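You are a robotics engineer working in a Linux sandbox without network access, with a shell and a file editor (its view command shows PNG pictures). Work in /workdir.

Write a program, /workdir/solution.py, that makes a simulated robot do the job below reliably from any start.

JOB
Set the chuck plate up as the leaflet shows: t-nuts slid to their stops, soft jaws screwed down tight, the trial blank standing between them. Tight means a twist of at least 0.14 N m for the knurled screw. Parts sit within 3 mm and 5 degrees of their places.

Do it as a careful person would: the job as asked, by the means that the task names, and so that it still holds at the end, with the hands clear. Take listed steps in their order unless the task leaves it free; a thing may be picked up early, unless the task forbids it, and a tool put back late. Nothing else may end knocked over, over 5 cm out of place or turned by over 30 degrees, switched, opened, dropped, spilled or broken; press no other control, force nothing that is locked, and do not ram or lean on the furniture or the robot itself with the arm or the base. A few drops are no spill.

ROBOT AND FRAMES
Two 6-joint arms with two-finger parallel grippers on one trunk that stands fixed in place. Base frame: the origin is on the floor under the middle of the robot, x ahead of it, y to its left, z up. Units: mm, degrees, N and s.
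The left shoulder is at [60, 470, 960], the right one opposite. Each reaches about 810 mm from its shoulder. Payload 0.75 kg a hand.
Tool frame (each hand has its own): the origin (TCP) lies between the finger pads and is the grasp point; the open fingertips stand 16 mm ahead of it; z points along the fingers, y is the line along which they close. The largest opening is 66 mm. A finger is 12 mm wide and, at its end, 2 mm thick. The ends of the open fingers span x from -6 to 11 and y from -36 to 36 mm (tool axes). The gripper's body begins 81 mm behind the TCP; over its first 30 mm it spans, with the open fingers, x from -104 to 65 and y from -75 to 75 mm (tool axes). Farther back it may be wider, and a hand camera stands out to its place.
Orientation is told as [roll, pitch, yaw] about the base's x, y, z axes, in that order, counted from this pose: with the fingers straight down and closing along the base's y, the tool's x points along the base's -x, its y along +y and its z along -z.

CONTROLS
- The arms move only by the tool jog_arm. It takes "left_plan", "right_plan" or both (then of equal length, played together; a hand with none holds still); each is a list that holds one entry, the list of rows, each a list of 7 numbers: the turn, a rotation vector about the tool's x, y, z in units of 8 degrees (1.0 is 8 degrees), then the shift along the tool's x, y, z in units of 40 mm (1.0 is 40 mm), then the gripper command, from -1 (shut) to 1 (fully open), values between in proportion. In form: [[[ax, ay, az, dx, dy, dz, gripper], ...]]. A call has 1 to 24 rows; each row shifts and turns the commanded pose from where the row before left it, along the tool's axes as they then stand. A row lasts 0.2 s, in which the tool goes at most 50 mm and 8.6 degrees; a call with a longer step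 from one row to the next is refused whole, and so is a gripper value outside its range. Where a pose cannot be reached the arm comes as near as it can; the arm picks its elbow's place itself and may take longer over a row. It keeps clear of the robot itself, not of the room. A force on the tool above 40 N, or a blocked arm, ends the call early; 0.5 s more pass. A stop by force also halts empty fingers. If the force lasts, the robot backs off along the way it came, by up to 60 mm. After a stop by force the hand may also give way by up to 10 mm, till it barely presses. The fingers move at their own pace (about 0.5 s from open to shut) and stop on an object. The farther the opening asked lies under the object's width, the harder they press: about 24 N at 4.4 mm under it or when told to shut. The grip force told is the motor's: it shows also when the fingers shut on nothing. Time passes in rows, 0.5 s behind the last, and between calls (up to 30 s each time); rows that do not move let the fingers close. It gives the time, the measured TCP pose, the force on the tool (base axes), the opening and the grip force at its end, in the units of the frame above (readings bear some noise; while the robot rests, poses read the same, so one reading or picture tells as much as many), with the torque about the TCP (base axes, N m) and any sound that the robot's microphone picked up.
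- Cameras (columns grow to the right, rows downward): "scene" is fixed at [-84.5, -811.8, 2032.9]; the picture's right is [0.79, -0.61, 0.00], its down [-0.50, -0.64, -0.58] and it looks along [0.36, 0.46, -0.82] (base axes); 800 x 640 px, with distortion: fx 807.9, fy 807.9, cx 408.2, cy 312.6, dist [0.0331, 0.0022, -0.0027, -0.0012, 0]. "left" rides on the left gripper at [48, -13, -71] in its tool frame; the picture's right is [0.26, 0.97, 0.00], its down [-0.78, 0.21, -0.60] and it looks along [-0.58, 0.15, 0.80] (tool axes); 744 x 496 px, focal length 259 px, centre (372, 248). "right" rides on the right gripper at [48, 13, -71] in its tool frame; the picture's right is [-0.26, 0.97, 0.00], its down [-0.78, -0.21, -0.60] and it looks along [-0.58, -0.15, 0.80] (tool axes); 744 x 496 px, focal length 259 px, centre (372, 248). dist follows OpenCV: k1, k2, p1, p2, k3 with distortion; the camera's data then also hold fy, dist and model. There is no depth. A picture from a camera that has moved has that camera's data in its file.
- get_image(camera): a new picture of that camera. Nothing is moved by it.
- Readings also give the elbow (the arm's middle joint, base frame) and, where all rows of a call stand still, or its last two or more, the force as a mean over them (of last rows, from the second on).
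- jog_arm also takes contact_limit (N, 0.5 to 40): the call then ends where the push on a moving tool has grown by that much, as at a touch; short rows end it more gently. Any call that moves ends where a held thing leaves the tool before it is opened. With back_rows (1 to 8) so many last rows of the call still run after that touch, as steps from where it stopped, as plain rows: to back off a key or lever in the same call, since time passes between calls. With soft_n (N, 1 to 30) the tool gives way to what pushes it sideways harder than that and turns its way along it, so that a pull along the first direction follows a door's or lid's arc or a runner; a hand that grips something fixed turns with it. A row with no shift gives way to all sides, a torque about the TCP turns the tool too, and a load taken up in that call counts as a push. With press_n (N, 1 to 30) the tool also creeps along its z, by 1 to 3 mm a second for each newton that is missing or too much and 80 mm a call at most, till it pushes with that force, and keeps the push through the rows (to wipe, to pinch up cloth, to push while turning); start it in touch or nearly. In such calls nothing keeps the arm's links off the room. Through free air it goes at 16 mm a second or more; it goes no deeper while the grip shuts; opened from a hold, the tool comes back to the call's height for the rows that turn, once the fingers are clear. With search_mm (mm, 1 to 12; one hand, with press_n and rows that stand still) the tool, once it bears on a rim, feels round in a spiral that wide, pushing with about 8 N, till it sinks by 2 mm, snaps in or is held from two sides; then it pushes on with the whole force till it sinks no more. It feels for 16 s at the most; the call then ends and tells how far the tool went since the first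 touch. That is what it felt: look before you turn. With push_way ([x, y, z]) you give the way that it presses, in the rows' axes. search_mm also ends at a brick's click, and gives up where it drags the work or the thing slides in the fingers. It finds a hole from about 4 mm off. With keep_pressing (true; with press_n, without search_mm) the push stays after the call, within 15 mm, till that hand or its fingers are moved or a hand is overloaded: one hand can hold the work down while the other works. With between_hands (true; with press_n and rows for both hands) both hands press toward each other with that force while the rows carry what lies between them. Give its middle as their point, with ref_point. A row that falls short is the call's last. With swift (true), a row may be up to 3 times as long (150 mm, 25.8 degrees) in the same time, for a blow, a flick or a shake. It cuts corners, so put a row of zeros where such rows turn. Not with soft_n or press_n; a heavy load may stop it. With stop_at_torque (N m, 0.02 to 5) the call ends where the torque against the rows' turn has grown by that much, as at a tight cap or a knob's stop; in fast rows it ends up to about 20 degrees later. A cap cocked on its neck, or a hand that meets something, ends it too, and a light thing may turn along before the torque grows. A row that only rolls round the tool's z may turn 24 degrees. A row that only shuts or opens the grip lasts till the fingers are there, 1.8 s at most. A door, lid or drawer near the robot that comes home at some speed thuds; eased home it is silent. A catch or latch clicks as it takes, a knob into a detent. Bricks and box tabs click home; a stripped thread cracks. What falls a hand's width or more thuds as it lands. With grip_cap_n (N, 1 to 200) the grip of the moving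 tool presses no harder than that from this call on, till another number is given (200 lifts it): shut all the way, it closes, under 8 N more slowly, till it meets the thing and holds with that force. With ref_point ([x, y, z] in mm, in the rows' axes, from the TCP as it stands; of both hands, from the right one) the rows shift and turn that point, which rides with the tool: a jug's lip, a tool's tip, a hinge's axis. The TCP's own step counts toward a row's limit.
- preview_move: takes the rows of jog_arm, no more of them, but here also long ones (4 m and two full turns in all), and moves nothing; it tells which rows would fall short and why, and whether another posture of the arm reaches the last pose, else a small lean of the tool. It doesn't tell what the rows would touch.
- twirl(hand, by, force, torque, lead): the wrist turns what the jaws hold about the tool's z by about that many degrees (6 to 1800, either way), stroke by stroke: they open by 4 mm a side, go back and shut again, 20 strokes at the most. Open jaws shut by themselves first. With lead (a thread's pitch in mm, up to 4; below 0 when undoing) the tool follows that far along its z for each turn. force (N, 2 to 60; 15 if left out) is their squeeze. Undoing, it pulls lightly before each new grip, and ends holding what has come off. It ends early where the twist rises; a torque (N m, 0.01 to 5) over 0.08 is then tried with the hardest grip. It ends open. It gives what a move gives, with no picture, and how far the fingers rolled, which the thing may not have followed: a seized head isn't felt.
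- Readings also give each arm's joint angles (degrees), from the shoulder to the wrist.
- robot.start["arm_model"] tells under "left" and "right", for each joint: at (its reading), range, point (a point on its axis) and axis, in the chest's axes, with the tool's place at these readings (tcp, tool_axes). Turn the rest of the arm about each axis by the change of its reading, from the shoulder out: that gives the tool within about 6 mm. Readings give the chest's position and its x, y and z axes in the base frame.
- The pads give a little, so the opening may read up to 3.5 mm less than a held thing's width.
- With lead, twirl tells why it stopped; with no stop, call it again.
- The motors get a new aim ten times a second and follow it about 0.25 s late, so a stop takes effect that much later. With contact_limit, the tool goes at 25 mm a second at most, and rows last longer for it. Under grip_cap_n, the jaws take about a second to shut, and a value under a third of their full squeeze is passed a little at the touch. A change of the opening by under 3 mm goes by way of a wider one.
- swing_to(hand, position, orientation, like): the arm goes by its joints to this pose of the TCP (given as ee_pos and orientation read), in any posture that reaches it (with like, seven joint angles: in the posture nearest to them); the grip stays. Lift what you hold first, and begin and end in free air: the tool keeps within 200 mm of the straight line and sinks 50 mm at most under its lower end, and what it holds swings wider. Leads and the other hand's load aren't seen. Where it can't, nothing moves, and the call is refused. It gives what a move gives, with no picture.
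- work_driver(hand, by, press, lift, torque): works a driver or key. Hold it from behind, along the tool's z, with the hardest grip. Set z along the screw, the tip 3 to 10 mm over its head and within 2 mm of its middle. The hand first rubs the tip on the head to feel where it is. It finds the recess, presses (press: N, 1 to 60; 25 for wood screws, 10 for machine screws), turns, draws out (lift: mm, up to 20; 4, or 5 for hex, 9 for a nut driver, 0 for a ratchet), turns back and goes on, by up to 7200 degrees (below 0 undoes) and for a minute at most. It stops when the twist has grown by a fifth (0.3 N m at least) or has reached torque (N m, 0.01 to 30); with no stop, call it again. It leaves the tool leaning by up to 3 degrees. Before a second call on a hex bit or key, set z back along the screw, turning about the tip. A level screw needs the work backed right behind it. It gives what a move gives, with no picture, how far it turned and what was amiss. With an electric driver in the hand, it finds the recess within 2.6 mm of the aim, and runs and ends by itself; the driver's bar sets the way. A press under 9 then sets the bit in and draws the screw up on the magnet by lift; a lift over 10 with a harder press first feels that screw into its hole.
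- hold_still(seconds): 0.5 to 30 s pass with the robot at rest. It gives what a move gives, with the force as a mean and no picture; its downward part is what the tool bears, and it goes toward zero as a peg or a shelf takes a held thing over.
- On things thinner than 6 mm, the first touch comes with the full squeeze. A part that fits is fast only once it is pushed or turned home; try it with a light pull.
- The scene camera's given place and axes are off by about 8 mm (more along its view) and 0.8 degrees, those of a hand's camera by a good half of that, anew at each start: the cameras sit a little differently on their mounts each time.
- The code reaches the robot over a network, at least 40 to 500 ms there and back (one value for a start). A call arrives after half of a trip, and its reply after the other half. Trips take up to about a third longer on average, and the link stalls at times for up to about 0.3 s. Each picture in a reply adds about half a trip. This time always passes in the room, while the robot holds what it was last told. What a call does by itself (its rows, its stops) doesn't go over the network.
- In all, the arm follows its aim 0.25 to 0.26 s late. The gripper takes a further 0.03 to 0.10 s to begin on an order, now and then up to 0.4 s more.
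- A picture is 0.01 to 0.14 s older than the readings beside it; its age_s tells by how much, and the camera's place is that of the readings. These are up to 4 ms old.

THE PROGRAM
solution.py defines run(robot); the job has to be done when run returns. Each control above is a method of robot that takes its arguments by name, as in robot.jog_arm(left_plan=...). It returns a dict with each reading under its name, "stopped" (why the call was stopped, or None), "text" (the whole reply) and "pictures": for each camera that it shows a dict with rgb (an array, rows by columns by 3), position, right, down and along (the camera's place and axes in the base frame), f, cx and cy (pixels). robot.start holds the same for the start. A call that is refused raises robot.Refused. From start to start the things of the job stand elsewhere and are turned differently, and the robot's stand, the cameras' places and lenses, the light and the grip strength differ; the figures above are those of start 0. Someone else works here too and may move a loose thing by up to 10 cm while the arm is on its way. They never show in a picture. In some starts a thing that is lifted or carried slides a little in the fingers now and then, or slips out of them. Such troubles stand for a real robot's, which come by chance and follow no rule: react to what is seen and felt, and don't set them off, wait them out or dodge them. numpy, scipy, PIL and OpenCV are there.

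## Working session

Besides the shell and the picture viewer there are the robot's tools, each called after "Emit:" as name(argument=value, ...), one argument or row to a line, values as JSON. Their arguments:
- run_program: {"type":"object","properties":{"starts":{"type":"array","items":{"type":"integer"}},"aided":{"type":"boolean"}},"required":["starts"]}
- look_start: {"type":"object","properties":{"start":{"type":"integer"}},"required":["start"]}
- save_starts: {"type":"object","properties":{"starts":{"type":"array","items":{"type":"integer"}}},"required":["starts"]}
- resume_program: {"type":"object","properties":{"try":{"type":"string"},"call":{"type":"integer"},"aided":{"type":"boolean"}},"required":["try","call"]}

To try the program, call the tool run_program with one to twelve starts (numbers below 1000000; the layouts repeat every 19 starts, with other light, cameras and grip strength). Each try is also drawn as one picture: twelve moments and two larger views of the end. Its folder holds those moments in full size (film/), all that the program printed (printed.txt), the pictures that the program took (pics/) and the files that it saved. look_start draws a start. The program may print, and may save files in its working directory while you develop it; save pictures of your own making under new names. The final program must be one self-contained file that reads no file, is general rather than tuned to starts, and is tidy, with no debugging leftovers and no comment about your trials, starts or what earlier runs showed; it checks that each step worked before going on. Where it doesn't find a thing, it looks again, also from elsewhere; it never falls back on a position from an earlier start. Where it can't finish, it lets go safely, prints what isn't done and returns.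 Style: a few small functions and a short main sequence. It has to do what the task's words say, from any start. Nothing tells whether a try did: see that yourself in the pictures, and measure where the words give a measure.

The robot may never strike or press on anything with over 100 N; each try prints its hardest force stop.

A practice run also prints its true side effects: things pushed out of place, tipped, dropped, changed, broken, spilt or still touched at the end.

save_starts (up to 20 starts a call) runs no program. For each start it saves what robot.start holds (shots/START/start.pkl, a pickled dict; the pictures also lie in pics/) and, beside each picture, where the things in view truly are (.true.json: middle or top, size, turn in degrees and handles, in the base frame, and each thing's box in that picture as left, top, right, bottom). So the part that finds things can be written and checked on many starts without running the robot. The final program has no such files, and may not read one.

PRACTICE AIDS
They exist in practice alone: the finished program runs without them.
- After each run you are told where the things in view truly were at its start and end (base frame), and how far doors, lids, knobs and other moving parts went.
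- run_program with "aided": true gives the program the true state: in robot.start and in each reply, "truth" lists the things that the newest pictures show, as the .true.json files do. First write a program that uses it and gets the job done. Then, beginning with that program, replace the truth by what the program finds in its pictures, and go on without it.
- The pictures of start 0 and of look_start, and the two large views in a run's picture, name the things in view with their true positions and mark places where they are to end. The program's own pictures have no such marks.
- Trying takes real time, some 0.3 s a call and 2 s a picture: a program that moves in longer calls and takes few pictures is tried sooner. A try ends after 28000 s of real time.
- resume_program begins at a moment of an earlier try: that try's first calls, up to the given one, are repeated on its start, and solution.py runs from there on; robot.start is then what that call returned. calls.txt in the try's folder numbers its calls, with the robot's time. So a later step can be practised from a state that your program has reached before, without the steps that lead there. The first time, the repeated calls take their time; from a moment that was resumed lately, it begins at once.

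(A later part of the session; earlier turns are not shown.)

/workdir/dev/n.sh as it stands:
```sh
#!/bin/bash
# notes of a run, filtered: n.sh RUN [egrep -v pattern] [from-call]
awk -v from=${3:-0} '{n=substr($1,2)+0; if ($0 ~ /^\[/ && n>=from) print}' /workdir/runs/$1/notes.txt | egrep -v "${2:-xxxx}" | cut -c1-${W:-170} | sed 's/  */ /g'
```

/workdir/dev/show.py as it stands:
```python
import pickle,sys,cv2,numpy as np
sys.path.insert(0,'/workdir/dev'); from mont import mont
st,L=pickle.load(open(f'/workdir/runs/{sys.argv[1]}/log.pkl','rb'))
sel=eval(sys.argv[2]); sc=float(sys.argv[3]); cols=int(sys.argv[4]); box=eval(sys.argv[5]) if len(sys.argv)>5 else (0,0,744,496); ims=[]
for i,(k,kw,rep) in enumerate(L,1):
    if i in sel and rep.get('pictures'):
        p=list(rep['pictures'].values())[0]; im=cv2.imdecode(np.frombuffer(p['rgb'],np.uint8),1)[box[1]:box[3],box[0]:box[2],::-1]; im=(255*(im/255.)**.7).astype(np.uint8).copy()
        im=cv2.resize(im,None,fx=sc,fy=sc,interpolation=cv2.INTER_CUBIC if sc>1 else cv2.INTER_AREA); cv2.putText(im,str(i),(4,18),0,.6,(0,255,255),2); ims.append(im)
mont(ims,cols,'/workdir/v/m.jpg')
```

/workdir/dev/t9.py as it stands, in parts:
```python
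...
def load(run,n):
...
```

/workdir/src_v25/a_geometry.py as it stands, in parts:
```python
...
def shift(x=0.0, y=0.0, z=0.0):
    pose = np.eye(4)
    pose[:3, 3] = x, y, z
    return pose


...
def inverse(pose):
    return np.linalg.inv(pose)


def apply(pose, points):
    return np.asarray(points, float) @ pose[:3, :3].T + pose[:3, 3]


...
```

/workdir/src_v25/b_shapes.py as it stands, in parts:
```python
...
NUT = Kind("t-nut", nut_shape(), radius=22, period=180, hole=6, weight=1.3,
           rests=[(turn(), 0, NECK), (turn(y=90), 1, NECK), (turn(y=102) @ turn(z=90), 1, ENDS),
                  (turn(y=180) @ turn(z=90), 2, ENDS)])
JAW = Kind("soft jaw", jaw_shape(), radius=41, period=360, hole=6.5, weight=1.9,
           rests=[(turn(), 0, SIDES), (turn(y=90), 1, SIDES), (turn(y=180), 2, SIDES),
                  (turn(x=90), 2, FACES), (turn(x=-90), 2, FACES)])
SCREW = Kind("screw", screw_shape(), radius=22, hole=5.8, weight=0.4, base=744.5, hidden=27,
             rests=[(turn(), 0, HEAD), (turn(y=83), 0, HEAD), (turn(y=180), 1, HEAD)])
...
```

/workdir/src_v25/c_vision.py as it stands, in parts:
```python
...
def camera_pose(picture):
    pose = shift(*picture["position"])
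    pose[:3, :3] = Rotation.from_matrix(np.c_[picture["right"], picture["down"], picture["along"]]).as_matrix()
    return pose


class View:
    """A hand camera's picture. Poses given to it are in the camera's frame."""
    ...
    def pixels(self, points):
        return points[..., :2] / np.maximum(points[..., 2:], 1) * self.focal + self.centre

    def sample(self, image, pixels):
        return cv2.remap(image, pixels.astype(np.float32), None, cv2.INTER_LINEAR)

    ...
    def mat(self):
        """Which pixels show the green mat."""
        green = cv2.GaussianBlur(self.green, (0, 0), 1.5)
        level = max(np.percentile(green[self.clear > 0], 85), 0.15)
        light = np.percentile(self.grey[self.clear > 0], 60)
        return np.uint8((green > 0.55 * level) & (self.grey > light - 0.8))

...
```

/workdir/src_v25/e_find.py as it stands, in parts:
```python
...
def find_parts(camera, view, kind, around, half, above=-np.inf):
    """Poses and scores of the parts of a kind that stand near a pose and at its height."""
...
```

```bash
cd /workdir/dev; for r in 025_start12 025_start11; do echo == $r; W=220 ./n.sh $r 'feed|hold|nudge|track|INSPECT|lined|pull ' 0 | head -80; done
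```

```text
== 025_start12
[50 92s] plate [459.22 70.73 766. ] 60
[50 92s] screw [508.84 344.55 744.5 ] -0
[50 92s] t-nut [326.55 447.29 740. ] 106
[50 92s] screw [531.53 299.92 744.5 ] 0
[50 92s] t-nut [423.64 307.26 740. ] 106
[50 92s] screw [486.27 389.74 744.5 ] -0
[50 92s] t-nut [277.92 285.1 740. ] 157
[50 92s] soft jaw [ 296.12 -261.98 740. ] -149
[50 92s] soft jaw [436.93 -95.75 740. ] 167
[50 92s] soft jaw [ 471.26 -178.73 740. ] -18
[50 92s] blank [ 589.97 -165.74 740. ] -0
[50 92s] block [508.84 344.55 740. ] 0
[50 92s] block [531.53 299.92 740. ] 0
[50 92s] block [486.27 389.74 740. ] 0
[50 92s] PLAN [(0, 0, array([408., 112.]))] []
[54 110s] plate [ 0.23 0.05 -0.03] tries 1 from [-40. -40. 0.] [459.29 70.95] 60.3 [([455.0, 70.0], 180.0)]
[59 118s] rail gap 13.5 [ 0.56 -0.98 1.39 0.19 0.06 0.04] lean 0.0
[84 158s] plate [-2.79 -3.1 1.27] tries 1 from [-40. 0. 0.] [413.89 110.08] 89.7 [([410.0, 109.0], -151.0)]
[84 158s] PLAN [] []
[84 158s] ===== t-nut {'armed': 'plate', 'r': 99.41520248366612}
[86 161s] found t-nut [276.15 285.26 740. ] 156.8 off 1.8 0.1
[88 164s] found t-nut [275.99 285.17 740. ] 157.0 off 0.2 0.2
[97 176s] at grip [-0.52 -0.6 -0.36 -0.13 -0. -0.05]
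[98 178s] gap 17.5 18
[101 184s] LETGO t-nut [365.05 196.61 793.07] r 99
[103 187s] TROUBLE let go
[103 187s] DROPPED t-nut [366.18 195.99 794.37]
[109 195s] HUNT 0.80 [366.14 196.91 779.24] [ 0. -0. 1.]
[113 211s] EXAMINE t-nut [('0.83', array([366., 197., 779.]), array([ 0., -0., 1.])), ('0.61', array([367., 198., 780.]), array([ 0.1, 0. , -1. ]))] [([363.0, 196.0, 780.0], 0)]
[117 223s] EXAMINE t-nut [('0.86', array([366., 197., 779.]), array([ 0., -0., 1.])), ('0.62', array([367., 198., 780.]), array([ 0.1, 0.1, -1. ]))] [([363.0, 196.0, 780.0], 0)]
[124 239s] at grip [-0.15 0.29 -0.33 0.1 -0.08 0.06]
[125 240s] gap 17.5 18
[128 245s] plate [ 0.25 -0.17 0.01] tries 1 from [ 0. -80. 24.] [414.06 110.33] 89.7 [([410.0, 109.0], -151.0)]
[145 271s] FIT t-nut 0
[149 277s] DONE t-nut
[149 277s] ===== soft jaw {'armed': 'plate', 'r': 102.42991895834442}
[154 288s] found soft jaw [435.93 -96.11 740. ] 166.5 off 1.1 -0.1
[156 290s] found soft jaw [435.9 -96.03 740. ] 166.5 off 0.1 0.0
[160 297s] at grip [-0.46 -0.21 0.21 0.09 -0. 0.08]
[161 298s] gap 34.8 35
[165 304s] spot [311.43 -50.9 740. ] [0. 0. 1.] [0. 0. 1.] 0
[167 308s] down [-0.13 -0.47 -0.39]
[175 324s] found soft jaw [312.46 -50.37 740. ] 166.6 off 1.2 0.1
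[177 326s] found soft jaw [312.38 -50.57 740. ] 166.6 off 0.2 -0.0
[183 335s] at grip [-1.54 -1.37 -5.58 0.55 -0.21 0.09]
[184 336s] gap 34.8 35
[188 347s] LETGO soft jaw [413.94 217.07 808.27] r 107
[190 351s] TROUBLE let go
[190 351s] DROPPED soft jaw [415.09 215.76 809.67]
[198 362s] HUNT 0.79 [369.7 305.91 758.29] [-0.03 -1. 0. ]
[202 381s] EXAMINE soft jaw [('0.80', array([369., 306., 758.]), array([-0., -1., -0.])), ('0.73', array([372., 299., 758.]), array([ 0., 1., -0.]))] [([367.0, 306.0, 757.0], 90)]
[206 398s] EXAMINE soft jaw [('0.81', array([369., 306., 758.]), array([-0., -1., -0.])), ('0.73', array([370., 306., 758.]), array([-0., 1., 0.]))] [([367.0, 306.0, 757.0], 90)]
[215 420s] at grip [-0.37 0.57 0.41 0.11 -0.09 -0.26]
[216 422s] gap 31.8 34
[219 428s] spot [410.44 501.49 757.15] [ 0. -1. 0.] [ 0. -1. 0.] 7
[221 432s] down [-0.04 1.4 0.23]
[230 447s] EXAMINE soft jaw [('0.72', array([423., 513., 757.]), array([-0., -1., -0.])), ('0.68', array([423., 513., 758.]), array([-0., 1., -0.]))] [([421.0, 513.0, 757.0], 90)]
[240 472s] at grip [ 0.55 -0.32 0.41 0.03 0.08 0.28]
[241 474s] gap 32.2 34
[244 481s] spot [408.2 516.75 769.5 ] [-1. 0. 0.] [-0.99 -0.14 0. ] 1
[246 485s] down [ 0.34 -1.1 0.24]
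[255 503s] EXAMINE soft jaw [('0.59', array([423., 506., 774.]), array([-1., 0., -0.]))] [([420.0, 507.0, 775.0], 90)]
[257 511s] HUNT 0.71 [423.22 506.94 773.51] [-1. -0.03 -0. ]
[261 526s] EXAMINE soft jaw [('0.61', array([423., 506., 774.]), array([-1., 0., -0.]))] [([420.0, 507.0, 775.0], 90)]
[263 533s] HUNT 0.73 [423.6 507.72 774.29] [-1. -0.04 -0. ]
[267 551s] EXAMINE soft jaw [('0.59', array([423., 506., 774.]), array([-1., 0., -0.]))] [([420.0, 507.0, 775.0], 90)]
[271 573s] HUNT 0.68 [424.37 508.63 774.96] [-0.99 -0.12 0.01]
[275 588s] EXAMINE soft jaw [('0.60', array([423., 506., 773.]), array([-1., 0., -0.]))] [([420.0, 507.0, 775.0], 90)]
[279 601s] found soft jaw [ 470.25 -178.85 740. ] -18.5 off 1.0 0.0
[281 603s] found soft jaw [ 470.08 -178.74 740. ] -18.4 off 0.2 0.0
[284 608s] at grip [ 0.49 -0.17 -0.07 -0.06 -0. -0.11]
[285 610s] gap 34.8 35
[289 615s] spot [320.46 -53.49 740. ] [0. 0. 1.] [0. 0. 1.] 0
[291 620s] down [0.62 1.4 0.21]
[298 634s] found soft jaw [321.83 -51.94 740. ] -18.4 off 2.1 0.1
[300 636s] found soft jaw [321.77 -51.98 740. ] -18.5 off 0.1 -0.1
[309 649s] at grip [ 0.99 0.58 1.61 -0.21 0.04 0.12]
[310 650s] gap 34.8 35
[316 663s] plate [-0.99 -1.02 -0.2 ] tries 1 from [0. 0. 8.] [415.08 109.33] 89.5 [([410.0, 109.0], -151.0)]
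[328 681s] FIT soft jaw 0
== 025_start11
[50 78s] plate [452.27 10.83 766. ] 59
[50 78s] screw [453.14 357.9 744.5 ] 0
[50 78s] t-nut [275.17 264.34 740. ] 177
[50 78s] t-nut [350.38 256.95 740. ] 44
[50 78s] screw [482.64 316.58 744.5 ] 0
[50 78s] screw [511.76 278.21 744.5 ] -0
[50 78s] t-nut [351.22 360.25 740. ] 156
[50 78s] soft jaw [ 334.08 -278.99 740. ] 153
[50 78s] soft jaw [ 472.8 -383.79 740. ] -154
[50 78s] soft jaw [ 363.06 -200.54 740. ] -145
[50 78s] blank [ 525.66 -226.69 740. ] 1
[50 78s] block [453.14 357.9 740. ] 0
[50 78s] block [482.64 316.58 740. ] 0
[50 78s] block [511.76 278.21 740. ] 0
[50 78s] PLAN [(0, 0, array([412., 49.])), (1, 0, array([387., 87.]))] []
[54 94s] plate [ 0.09 -0.28 -0.1 ] tries 1 from [-40. -40. 0.] [452.56 10.76] 58.8 [([455.0, 20.0], 180.0)]
[60 102s] rail gap 13.5 [ 0.18 -2.36 -1.43 0.61 0.04 0.1 ] lean 0.0
[83 132s] plate [-2.89 -3.32 0.89] tries 1 from [-40. 40. 0.] [416.31 50.62] 84.2 [([419.0, 59.0], -155.0)]
[83 132s] PLAN [(1, 0, array([391., 88.]))] []
[85 136s] plate [-1.04 -0.25 -0.34] tries 1 from [40. 40. 30.] [416.45 49.56] 83.9 [([419.0, 59.0], -155.0)]
[90 143s] rail gap 13.5 [ 0.4 0.79 -0.63 -0.02 0.16 -0.15] lean 0.0
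[108 166s] plate [-0.37 -1.18 -0.39] tries 1 from [-40. 40. 0.] [388.87 84.25] 63.0 [([391.0, 93.0], -176.0)]
[108 166s] PLAN [] []
[108 166s] ===== t-nut {'armed': 'tilt', 'r': 110.57228747939119}
[110 169s] found t-nut [348.34 359.71 740. ] 156.2 off 2.9 0.2
[112 171s] found t-nut [348.33 359.83 740. ] 156.2 off 0.1 -0.0
[117 177s] at grip [ 0.44 0.19 0.2 -0.02 0.12 0.26]
[118 178s] gap 17.6 18
[122 184s] LETGO t-nut [351.98 336.03 789.39] r 254
[126 191s] TROUBLE let go
[126 191s] DROPPED t-nut [348.68 361.51 809.9 ]
[134 200s] found t-nut [371.91 352.04 740. ] 145.2 off 0.3 0.1
[136 201s] found t-nut [371.81 351.84 740. ] 144.9 off 0.2 -0.2
[139 205s] at grip [-0.18 0.37 -0.46 -0.13 0.04 0.11]
[140 206s] gap 17.6 18
[144 212s] plate [ 2.02 -1.44 0.14] tries 1 from [-40. -80. 24.] [391.07 85.4 ] 63.1 [([391.0, 93.0], -176.0)]
[164 239s] FIT t-nut 0
[168 243s] DONE t-nut
[168 243s] ===== soft jaw {'armed': 'plate', 'r': 121.2620132373446}
[174 254s] found soft jaw [ 362.6 -197.19 740. ] -144.5 off 3.4 0.1
[176 256s] found soft jaw [ 400.97 -150.19 740. ] -145.9 off 60.7 -1.4
[179 258s] found soft jaw [ 401.89 -149.75 740. ] -146.1 off 1.0 -0.2
[181 260s] found soft jaw [ 401.67 -149.97 740. ] -146.0 off 0.3 0.1
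[184 264s] at grip [ 0.06 -0.12 -0.4 0.17 -0.17 -0.14]
[185 265s] gap 34.8 35
[189 270s] spot [300.1 -66.63 740. ] [0. 0. 1.] [0. 0. 1.] 0
[191 273s] down [-1.72 -2.05 -0.74]
[200 290s] found soft jaw [300.88 -66.84 740. ] -146.1 off 0.8 -0.1
[202 292s] found soft jaw [300.92 -66.23 740. ] -146.1 off 0.6 -0.0
[206 297s] at grip [ 0.36 0.04 -0.4 -0.02 -0.02 -0.03]
[207 298s] gap 34.6 35
[211 310s] LETGO soft jaw [444.24 187.69 809.69] r 115
[213 313s] TROUBLE let go
[213 313s] DROPPED soft jaw [445.24 186.76 810.9 ]
[221 323s] HUNT 0.77 [555.37 183.6 756.89] [ 0. 0.02 -1. ]
[225 340s] EXAMINE soft jaw [('0.88', array([556., 185., 756.]), array([ 0., -0., -1.])), ('0.78', array([556., 185., 756.]), array([0., 0., 1.]))] [([556.0, 194.0, 757.0], 180)]
[229 353s] EXAMINE soft jaw [('0.87', array([556., 185., 756.]), array([ 0., -0., -1.])), ('0.77', array([556., 185., 756.]), array([0., 0., 1.]))] [([556.0, 194.0, 757.0], 180)]
[229 353s] SHOVE [555.57 184.56 755.98] [ 0.17 -0.98 0. ]
[241 381s] EXAMINE soft jaw [('0.87', array([562., 143., 756.]), array([ 0., -0., -1.]))] [([562.0, 152.0, 757.0], 180)]
[241 381s] SHOVE [562.17 143. 755.51] [ 0.17 -0.98 0. ]
[253 409s] EXAMINE soft jaw [('0.88', array([570., 99., 756.]), array([ 0., -0., -1.])), ('0.61', array([570., 99., 755.]), array([-0., 0., 1.]))] [([571.0, 109.0, 757.0], 180)]
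[253 409s] TROUBLE the soft jaw lies where the fingers cannot get at it
[259 422s] HUNT 0.89 [569.69 99.3 756.97] [ 0.01 0. -1. ]
[263 436s] EXAMINE soft jaw [('0.88', array([571., 99., 755.]), array([ 0., -0., -1.])), ('0.61', array([570., 99., 755.]), array([-0., 0., 1.]))] [([571.0, 109.0, 757.0], 180)]
[263 436s] TROUBLE the soft jaw lies where the fingers cannot get at it
[269 450s] HUNT 0.89 [569.9 99.18 757.01] [ 0.01 0. -1. ]
[273 465s] EXAMINE soft jaw [('0.88', array([571., 99., 755.]), array([ 0., -0., -1.])), ('0.60', array([570., 99., 755.]), array([-0., 0., 1.]))] [([571.0, 109.0, 757.0], 180)]
[273 465s] TROUBLE the soft jaw lies where the fingers cannot get at it
[279 478s] HUNT 0.90 [569.62 99.31 757.1 ] [ 0.01 0. -1. ]
[283 494s] EXAMINE soft jaw [('0.88', array([570., 99., 755.]), array([ 0., -0., -1.])), ('0.58', array([570., 99., 755.]), array([-0., 0., 1.]))] [([571.0, 109.0, 757.0], 180)]
[283 494s] TROUBLE the soft jaw lies where the fingers cannot get at it
[289 508s] HUNT 0.89 [569.71 99.29 756.97] [ 0.01 0. -1. ]
[293 524s] EXAMINE soft jaw [('0.89', array([570., 99., 755.]), array([ 0., -0., -1.])), ('0.59', array([570., 99., 755.]), array([-0., 0., 1.]))] [([571.0, 109.0, 757.0], 180)]
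[293 524s] TROUBLE the soft jaw lies where the fingers cannot get at it
[299 538s] HUNT 0.89 [569.91 99.28 757.12] [ 0.01 0. -1. ]
[303 553s] EXAMINE soft jaw [('0.89', array([571., 99., 755.]), array([ 0., -0., -1.])), ('0.61', array([571., 99., 755.]), array([-0., 0., 1.]))] [([571.0, 109.0, 757.0], 180)]
[303 553s] TROUBLE the soft jaw lies where the fingers cannot get at it
[309 568s] HUNT 0.90 [569.81 99.22 757.03] [ 0.01 0. -1. ]
[313 583s] EXAMINE soft jaw [('0.88', array([571., 99., 755.]), array([ 0., -0., -1.])), ('0.60', array([571., 99., 755.]), array([-0., 0., 1.]))] [([571.0, 109.0, 757.0], 180)]
[313 583s] TROUBLE the soft jaw lies where the fingers cannot get at it
```

```bash
cd /workdir/dev; cat ../runs/02[45]_start*/notes.txt | grep ' track ' | awk '{print $6}' | sort -n | awk '{a[NR]=$1} END {print NR, a[int(NR*.5)], a[int(NR*.75)], a[int(NR*.9)], a[int(NR*.95)], a[int(NR*.98)]}'; grep -h -A1 ' track ' ../runs/02[45]_start*/notes.txt | awk '/ track /{m=$6; l=$0; next} {if (m>7) print l, " | ", substr($0,1,110); m=0}' | sed 's/  */ /g' | head -50; W=200 ./n.sh 025_start6 'feed|hold|nudge|track|INSPECT|lined|pull ' 364 | head -30;  W=200 ./n.sh 025_start12 'feed|hold|nudge|track|INSPECT|lined|pull ' 330 | head -14; python3 show.py 025_start13 '(98,108,116)' 1 2
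```

```text
266 1.0 2.9 5.8 8.6 17.7
[160 230s] track 0.90 0.84 14.2 | [163 235s] hold t-nut [-0.05 -0.23 0.02 0.12 -0.16 -0.08] 0.81 [-0. -0.28 -0.01 0.14 -0.3 -0.07] 0.81
[235 326s] track 0.72 0.49 12.7 | [238 329s] hold soft jaw [-0.03 0.08 0.05 0.02 -0.19 -0.1 ] 0.65 [-0.06 0.07 0.22 0.09 -0.35 -0.11] 0.66
[252 435s] track 0.68 0.65 8.8 | [255 439s] hold soft jaw [-0.02 -0.18 0.04 0.02 -0.08 -0.02] 0.55 [-0.22 -0.54 0.61 0.01 -0.96 -0.15] 0.62
[275 471s] track 0.77 0.72 7.7 | [280 484s] hold soft jaw [-0.01 -0.12 -0.06 -0.01 0.03 0.1 ] 0.72 [ 0.02 -0.23 -0.25 0.01 0.01 0.27] 0.74
[359 641s] track 0.75 0.74 8.2 | [362 647s] hold soft jaw [-0.21 -0.16 0.11 -0. -0.56 -0.21] 0.25 [-1.03 -0.07 3.48 0.06 -0. 0.1 ] 0.66
[384 682s] track 0.80 0.30 176.1 | [388 691s] hold soft jaw [-0.01 -0.01 -0.03 -0.04 -0.09 -0.01] 0.73 [ 0.01 -0.03 -0.26 -0.05 -0.17 0.01] 0.74
[505 967s] track 0.49 0.50 9.8 | [509 975s] hold soft jaw [-0.07 -0.14 0.14 0.02 0.08 0.09] 0.52 [ 0.38 -0.66 -0.34 -0.09 0.46 -0.38] 0.64
[99 156s] track 0.81 0.73 14.4 | [103 168s] hold t-nut [ 0.43 -0.2 0.46 0.11 -0.04 -0.01] 0.74 [ 0.24 -0.1 1.39 0.24 -0.18 0.08] 0.83
[230 333s] track 0.56 0.48 41.7 | [234 339s] hold soft jaw [-0.08 -0.1 -0.02 0.03 0.03 0.03] 0.56 [-0.15 -0.12 -0.28 -0.01 0.39 0.1 ] 0.56
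[287 407s] track 0.75 0.68 8.2 | [292 416s] hold soft jaw [-0.09 -0.03 0.02 -0.02 -0.04 0.23] 0.70 [-0.1 -0.06 0.01 -0.05 -0.07 0.36] 0.71
[341 481s] track 0.57 0.51 17.8 | [343 486s] TROUBLE the left arm: stopped in row 12 (left hand): the held thing left the tool; the commanded po
[373 536s] track 0.65 0.63 7.9 | [377 542s] hold soft jaw [ 0.01 -0.07 0.08 -0.05 0.15 -0.04] 0.67 [-0.01 -0.07 0.19 -0.13 0.18 -0.06] 0.67
[282 518s] track 0.82 0.80 8.4 | [285 526s] hold soft jaw [-0.05 -0.03 0.05 -0.01 0.02 0.07] 0.71 [-0.07 -0.04 0.16 -0.05 0. 0.11] 0.71
[338 614s] track 0.39 0.24 13.5 | [339 617s] TROUBLE the left arm: the part left the fingers
[141 206s] track 0.82 0.76 11.7 | [144 212s] hold t-nut [-0.04 0.09 -0.04 -0.02 -0.01 0.01] 0.70 [ 0.6 -0.09 -1.95 -0.09 -0.68 0.05] 0.71
[597 1243s] track 0.83 0.82 7.7 | [599 1247s] LETGO blank [383.13 27.24 794.17] r 59
[185 336s] track 0.80 0.76 31.4 | [188 347s] LETGO soft jaw [413.94 217.07 808.27] r 107
[172 354s] track 0.74 0.73 7.7 | [175 358s] hold soft jaw [ 0.03 0.04 0.03 0. 0.05 -0.01] 0.62 [ 0.03 0.03 0.09 0.02 0.08 -0. ] 0.62
[256 495s] track 0.92 0.90 7.9 | [259 503s] LETGO screw [321.19 363.44 823.66] r 268
[217 344s] track 0.76 0.73 7.1 | [220 350s] LETGO soft jaw [367.3 -71.72 786.17] r 174
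[268 422s] track 0.73 0.69 27.0 | [273 435s] hold soft jaw [-0.06 -0.15 -0.1 0.03 -0.04 0.02] 0.59 [ 0.11 -0.44 -1.12 0.01 -0.02 -0.2 ] 0.73
[367 594s] spot [304. -64. 740.] [0. 0. 1.] [0. 0. 1.] 0
[369 598s] down [-2.02 -1.22 -0.66]
[377 617s] found blank [270.56 -75.42 740. ] 2.5 off 35.3 -0.2
[379 622s] found blank [270.68 -75.17 740. ] 2.8 off 0.3 0.3
[381 626s] found blank [270.55 -75.17 740. ] 2.8 off 0.1 -0.0
[385 632s] at grip [ 0.47 0.36 0.04 -0.13 0.01 0.34]
[386 633s] gap 49.3 50
[389 638s] LETGO blank [328.46 -25.4 779.29] r 117
[391 641s] TROUBLE let go
[391 641s] DROPPED blank [326.81 -27.75 787.38]
[399 657s] HUNT 0.82 [316.04 -79.58 763.79] [-1. 0. 0.01]
[403 671s] EXAMINE blank [('0.63', array([316., -79., 764.]), array([-1., -0., 0.]))] [([355.0, -61.0, 765.0], 90)]
[406 680s] HUNT 0.68 [315.85 -78.77 764.31] [-1. 0. -0.]
[411 692s] EXAMINE blank [('0.63', array([316., -79., 764.]), array([-1., -0., 0.]))] [([355.0, -61.0, 765.0], 90)]
[447 776s] HUNT 0.79 [348.66 -64.34 763.98] [-1. 0. 0.03]
[451 793s] EXAMINE blank [] [([355.0, -61.0, 765.0], 90)]
[451 793s] HUNT 0.72 [348.04 -65.16 764.39] [-1. 0. -0.01]
[455 830s] EXAMINE blank [('0.71', array([348., -66., 765.]), array([-1., -0., 0.]))] [([355.0, -61.0, 765.0], 90)]
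[462 848s] EXAMINE blank [] [([355.0, -61.0, 765.0], 90)]
[466 860s] HUNT 0.74 [347.66 -65.48 764.74] [-1. 0.01 0.02]
[470 871s] EXAMINE blank [('0.72', array([347., -66., 765.]), array([-1., -0., 0.]))] [([355.0, -61.0, 765.0], 90)]
[477 889s] EXAMINE blank [] [([355.0, -61.0, 765.0], 90)]
[481 900s] HUNT 0.73 [347.96 -65.45 764.69] [-1. 0.01 0.02]
[485 911s] EXAMINE blank [('0.71', array([347., -66., 765.]), array([-1., -0., -0.]))] [([355.0, -61.0, 765.0], 90)]
[492 929s] EXAMINE blank [('0.64', array([316., -78., 764.]), array([-1., 0., -0.]))] [([355.0, -61.0, 765.0], 90)]
[496 941s] HUNT 0.80 [347.7 -65.55 764.59] [-1. -0. 0.02]
[500 952s] EXAMINE blank [('0.71', array([347., -66., 765.]), array([-1., -0., 0.]))] [([355.0, -61.0, 765.0], 90)]
[507 970s] EXAMINE blank [('0.64', array([316., -78., 764.]), array([-1., -0., -0.]))] [([355.0, -61.0, 765.0], 90)]
[511 982s] HUNT 0.76 [347.78 -65.51 764.62] [-1. -0. 0.02]
[515 993s] EXAMINE blank [('0.72', array([348., -66., 765.]), array([-1., 0., 0.]))] [([355.0, -61.0, 765.0], 90)]
[332 686s] DONE soft jaw
[332 686s] ===== screw {'armed': 'tilt', 'r': 89.06733695771919}
[336 696s] found screw [507.95 344.9 744.5 ] -0.3 off 1.0 -0.2
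[338 699s] found screw [508.06 344.78 744.5 ] -0.6 off 0.2 -0.3
[342 706s] at grip [-0.18 -0.61 0.56 0.23 0.31 -0.14]
[343 707s] gap 17.2 19
[347 715s] LETGO screw [348.29 369.14 822.92] r 268
[351 722s] TROUBLE let go
[351 722s] DROPPED screw [369.41 345.06 836.04]
[358 736s] HUNT 0.77 [399.06 227.65 748.13] [-0.99 -0. 0.17]
[362 751s] EXAMINE screw [('0.73', array([400., 229., 743.]), array([-1. , -0. , 0.1]))] [([396.0, 227.0, 748.0], 83)]
[362 751s] TROUBLE the screw lies where the fingers cannot get at it
[368 764s] HUNT 0.78 [399.13 227.6 748.36] [-0.99 0. 0.12]
[372 778s] EXAMINE screw [('0.74', array([400., 228., 745.]), array([-1. , -0. , 0.1]))] [([396.0, 227.0, 748.0], 83)]
```

View /workdir/v/m.jpg

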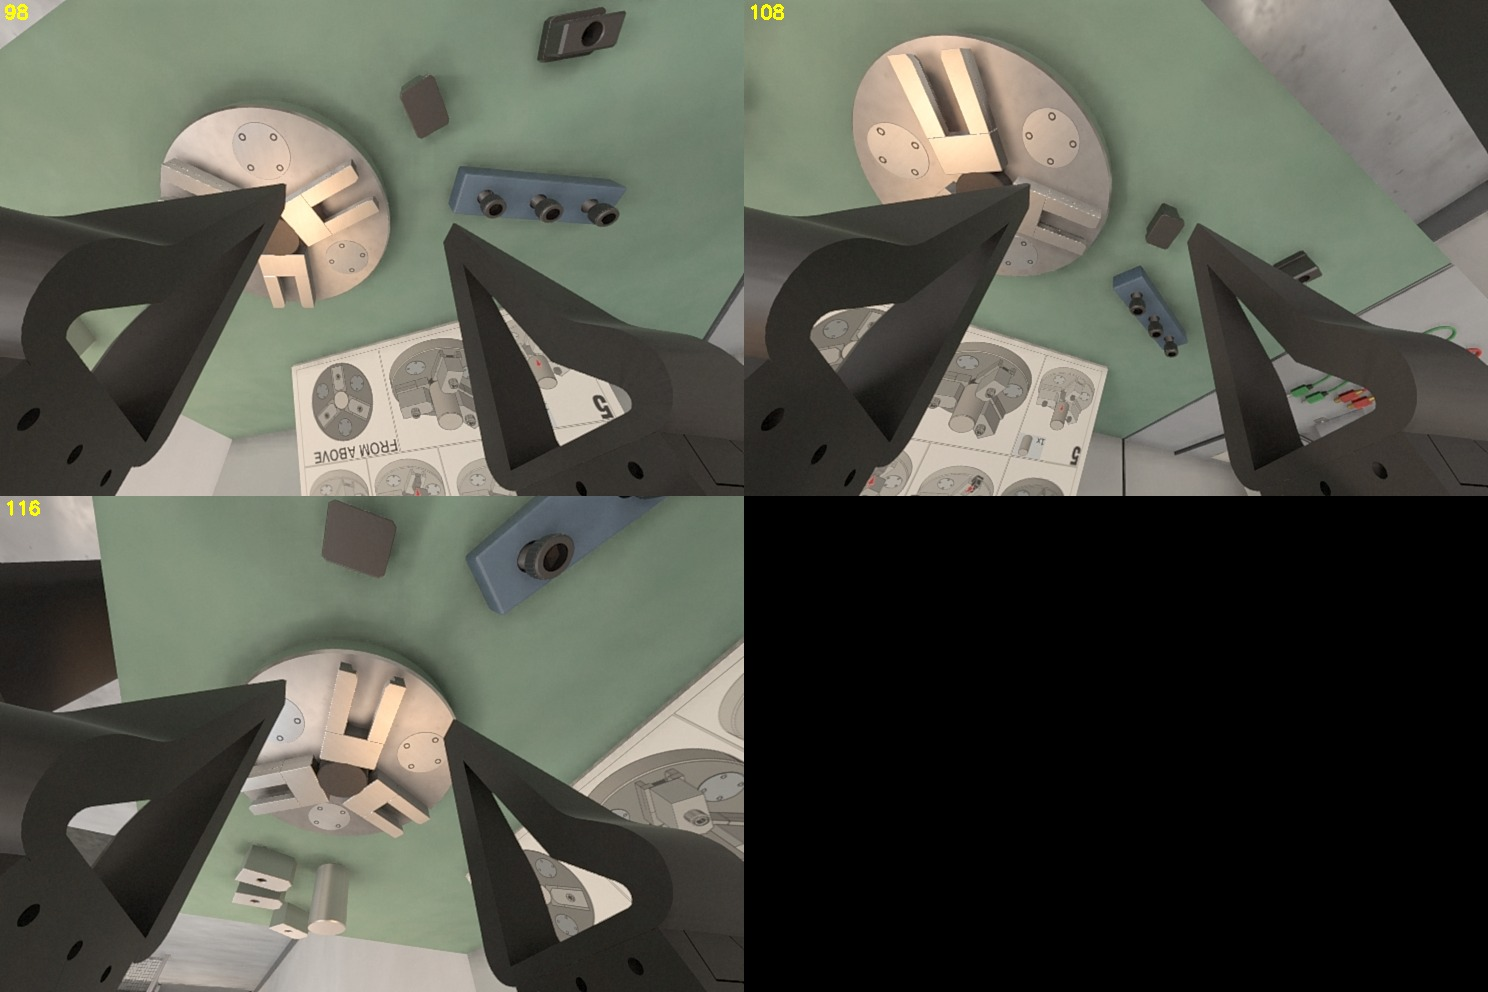

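```bash
cd /workdir/dev; cat lib.py; ls ../runs | tail -40 | tr '\n' ' '; cat > t11.py <<'E'
from lib import *
import glob
for run in sorted(glob.glob('/workdir/runs/02[2-5]_start*')):
    try: st,L=pickle.load(open(run+'/log.pkl','rb'))
    except Exception as e: continue
    out={NUT:[],SCREW:[],JAW:[]}
    pics=[p for k,kw,rep in L[:48] for h,p in (rep.get('pictures') or {}).items()]
    for p in pics[:8]+pics[-6:]:
        p=dict(p); p['rgb']=cv2.imdecode(np.frombuffer(p['rgb'],np.uint8),1); v=View(p); cam=camera_pose(p)
        lev=np.median(v.grey[v.mat()>0])
        for kind in out:
            for pose,s in find_parts(cam,v,kind,shift(*apply(cam,(0,-30,260))[:2],kind.base),240,kind.hidden):
                if s>.75:
                    pts=apply(inverse(cam)@pose,(kind.shape.corners+kind.middle)/2)
                    out[kind].append(np.median(v.sample(v.grey,v.pixels(pts)[None]))-lev)
    print(run[-12:],[(k.name,np.percentile(o,(0,50,100)).round(2).tolist()) for k,o in out.items() if o])
E
time python3 t11.py
```

```text
import pickle,sys,glob,time,json
sys.path.insert(0,'/workdir/dev'); from mont import mont; from crop import crop
for f in sorted(glob.glob('/workdir/src/*.py')): exec(compile(open(f).read(),f,'exec'))
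np.set_printoptions(suppress=True,linewidth=200,precision=2)
def draw(rgb,view,items,box=None,k=3,gamma=.6):
    if box is None:
        uv=np.vstack([view.pixels(apply(T,s.corners)) for s,T in items]); c=(uv.min(0)+uv.max(0))/2; r=max(45,(uv.max(0)-uv.min(0)).max()/2+8)
        box=[int(max(0,c[0]-r)),int(max(0,c[1]-r)),int(min(744,c[0]+r)),int(min(496,c[1]+r))]; k=400/(2*r)
    im=np.ascontiguousarray(crop(rgb[...,::-1],*box,k,gamma,0))
    for s,T in items:
        P=s.outline(inverse(T)[:3,3])[0]; X=apply(T,P); ok=view.shows(X)
        for p,o in zip(view.pixels(X),ok): cv2.circle(im,tuple(((p-box[:2]+.5)*k).astype(int).tolist()),1,(0,0,255) if o else (255,128,0),-1)
    return im
def _say(*a): print(*a)
013_start22 013_start3 014_start22 014_start41 015_start22 016_start0 016_start22 016_start4 016_start8 017_start0 017_start22 017_start4 017_start8 018_start0 018_start22 018_start4 018_start8 019_start0 019_start16 019_start3 019_start4 019_start41 019_start8 020_start41 021_start41 022_start41 023_start1 023_start14 023_start41 023_start8 024_start1 024_start10 024_start11 024_start14 024_start16 024_start6 025_start11 025_start12 025_start13 025_start6 s/023_start1 [('t-nut', [-1.38, -0.98, -0.57]), ('screw', [-1.27, -1.14, -0.76]), ('soft jaw', [0.45, 0.53, 0.66])]
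/023_start14 [('t-nut', [-1.24, -0.92, -0.6]), ('screw', [-1.07, -0.91, -0.82]), ('soft jaw', [0.46, 0.55, 0.61])]
/023_start41 [('t-nut', [-1.13, -0.93, -0.69]), ('screw', [-1.45, -0.89, -0.04]), ('soft jaw', [0.44, 0.54, 0.65])]
s/023_start8 [('t-nut', [-1.17, -0.9, -0.56]), ('screw', [-1.32, -1.13, -0.61]), ('soft jaw', [0.59, 0.64, 0.66])]
s/024_start1 [('t-nut', [-1.11, -0.88, -0.61]), ('screw', [-1.26, -1.17, -0.8]), ('soft jaw', [0.46, 0.53, 0.66])]
/024_start10 [('t-nut', [-1.3, -0.93, -0.65]), ('screw', [-1.33, -1.18, -0.0]), ('soft jaw', [0.61, 0.63, 0.66])]
/024_start11 [('t-nut', [-1.08, -0.84, -0.7]), ('screw', [-1.29, -1.03, -0.74])]
/024_start14 [('t-nut', [-1.23, -0.94, -0.61]), ('screw', [-1.02, -0.94, -0.87]), ('soft jaw', [0.45, 0.53, 0.62])]
/024_start16 [('t-nut', [-1.23, -0.93, -0.53]), ('screw', [-1.22, -1.0, 0.02]), ('soft jaw', [-4.94, 0.54, 0.57])]
s/024_start6 [('t-nut', [-1.08, -0.82, -0.66]), ('screw', [-1.39, -0.93, -0.8])]
/025_start11 [('t-nut', [-1.09, -0.86, -0.71]), ('screw', [-1.26, -1.05, -0.74])]
/025_start12 [('t-nut', [-1.04, -0.9, -0.47]), ('screw', [-1.29, -1.1, -0.82]), ('soft jaw', [0.42, 0.56, 0.61])]
/025_start13 [('t-nut', [-1.21, -0.99, -0.72]), ('screw', [-1.51, -1.03, -0.04]), ('soft jaw', [0.54, 0.54, 0.54])]
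s/025_start6 [('t-nut', [-1.08, -0.84, -0.65]), ('screw', [-1.37, -0.94, -0.74])]
real	5m30.976s
user	5m11.920s
sys	0m10.202s
```

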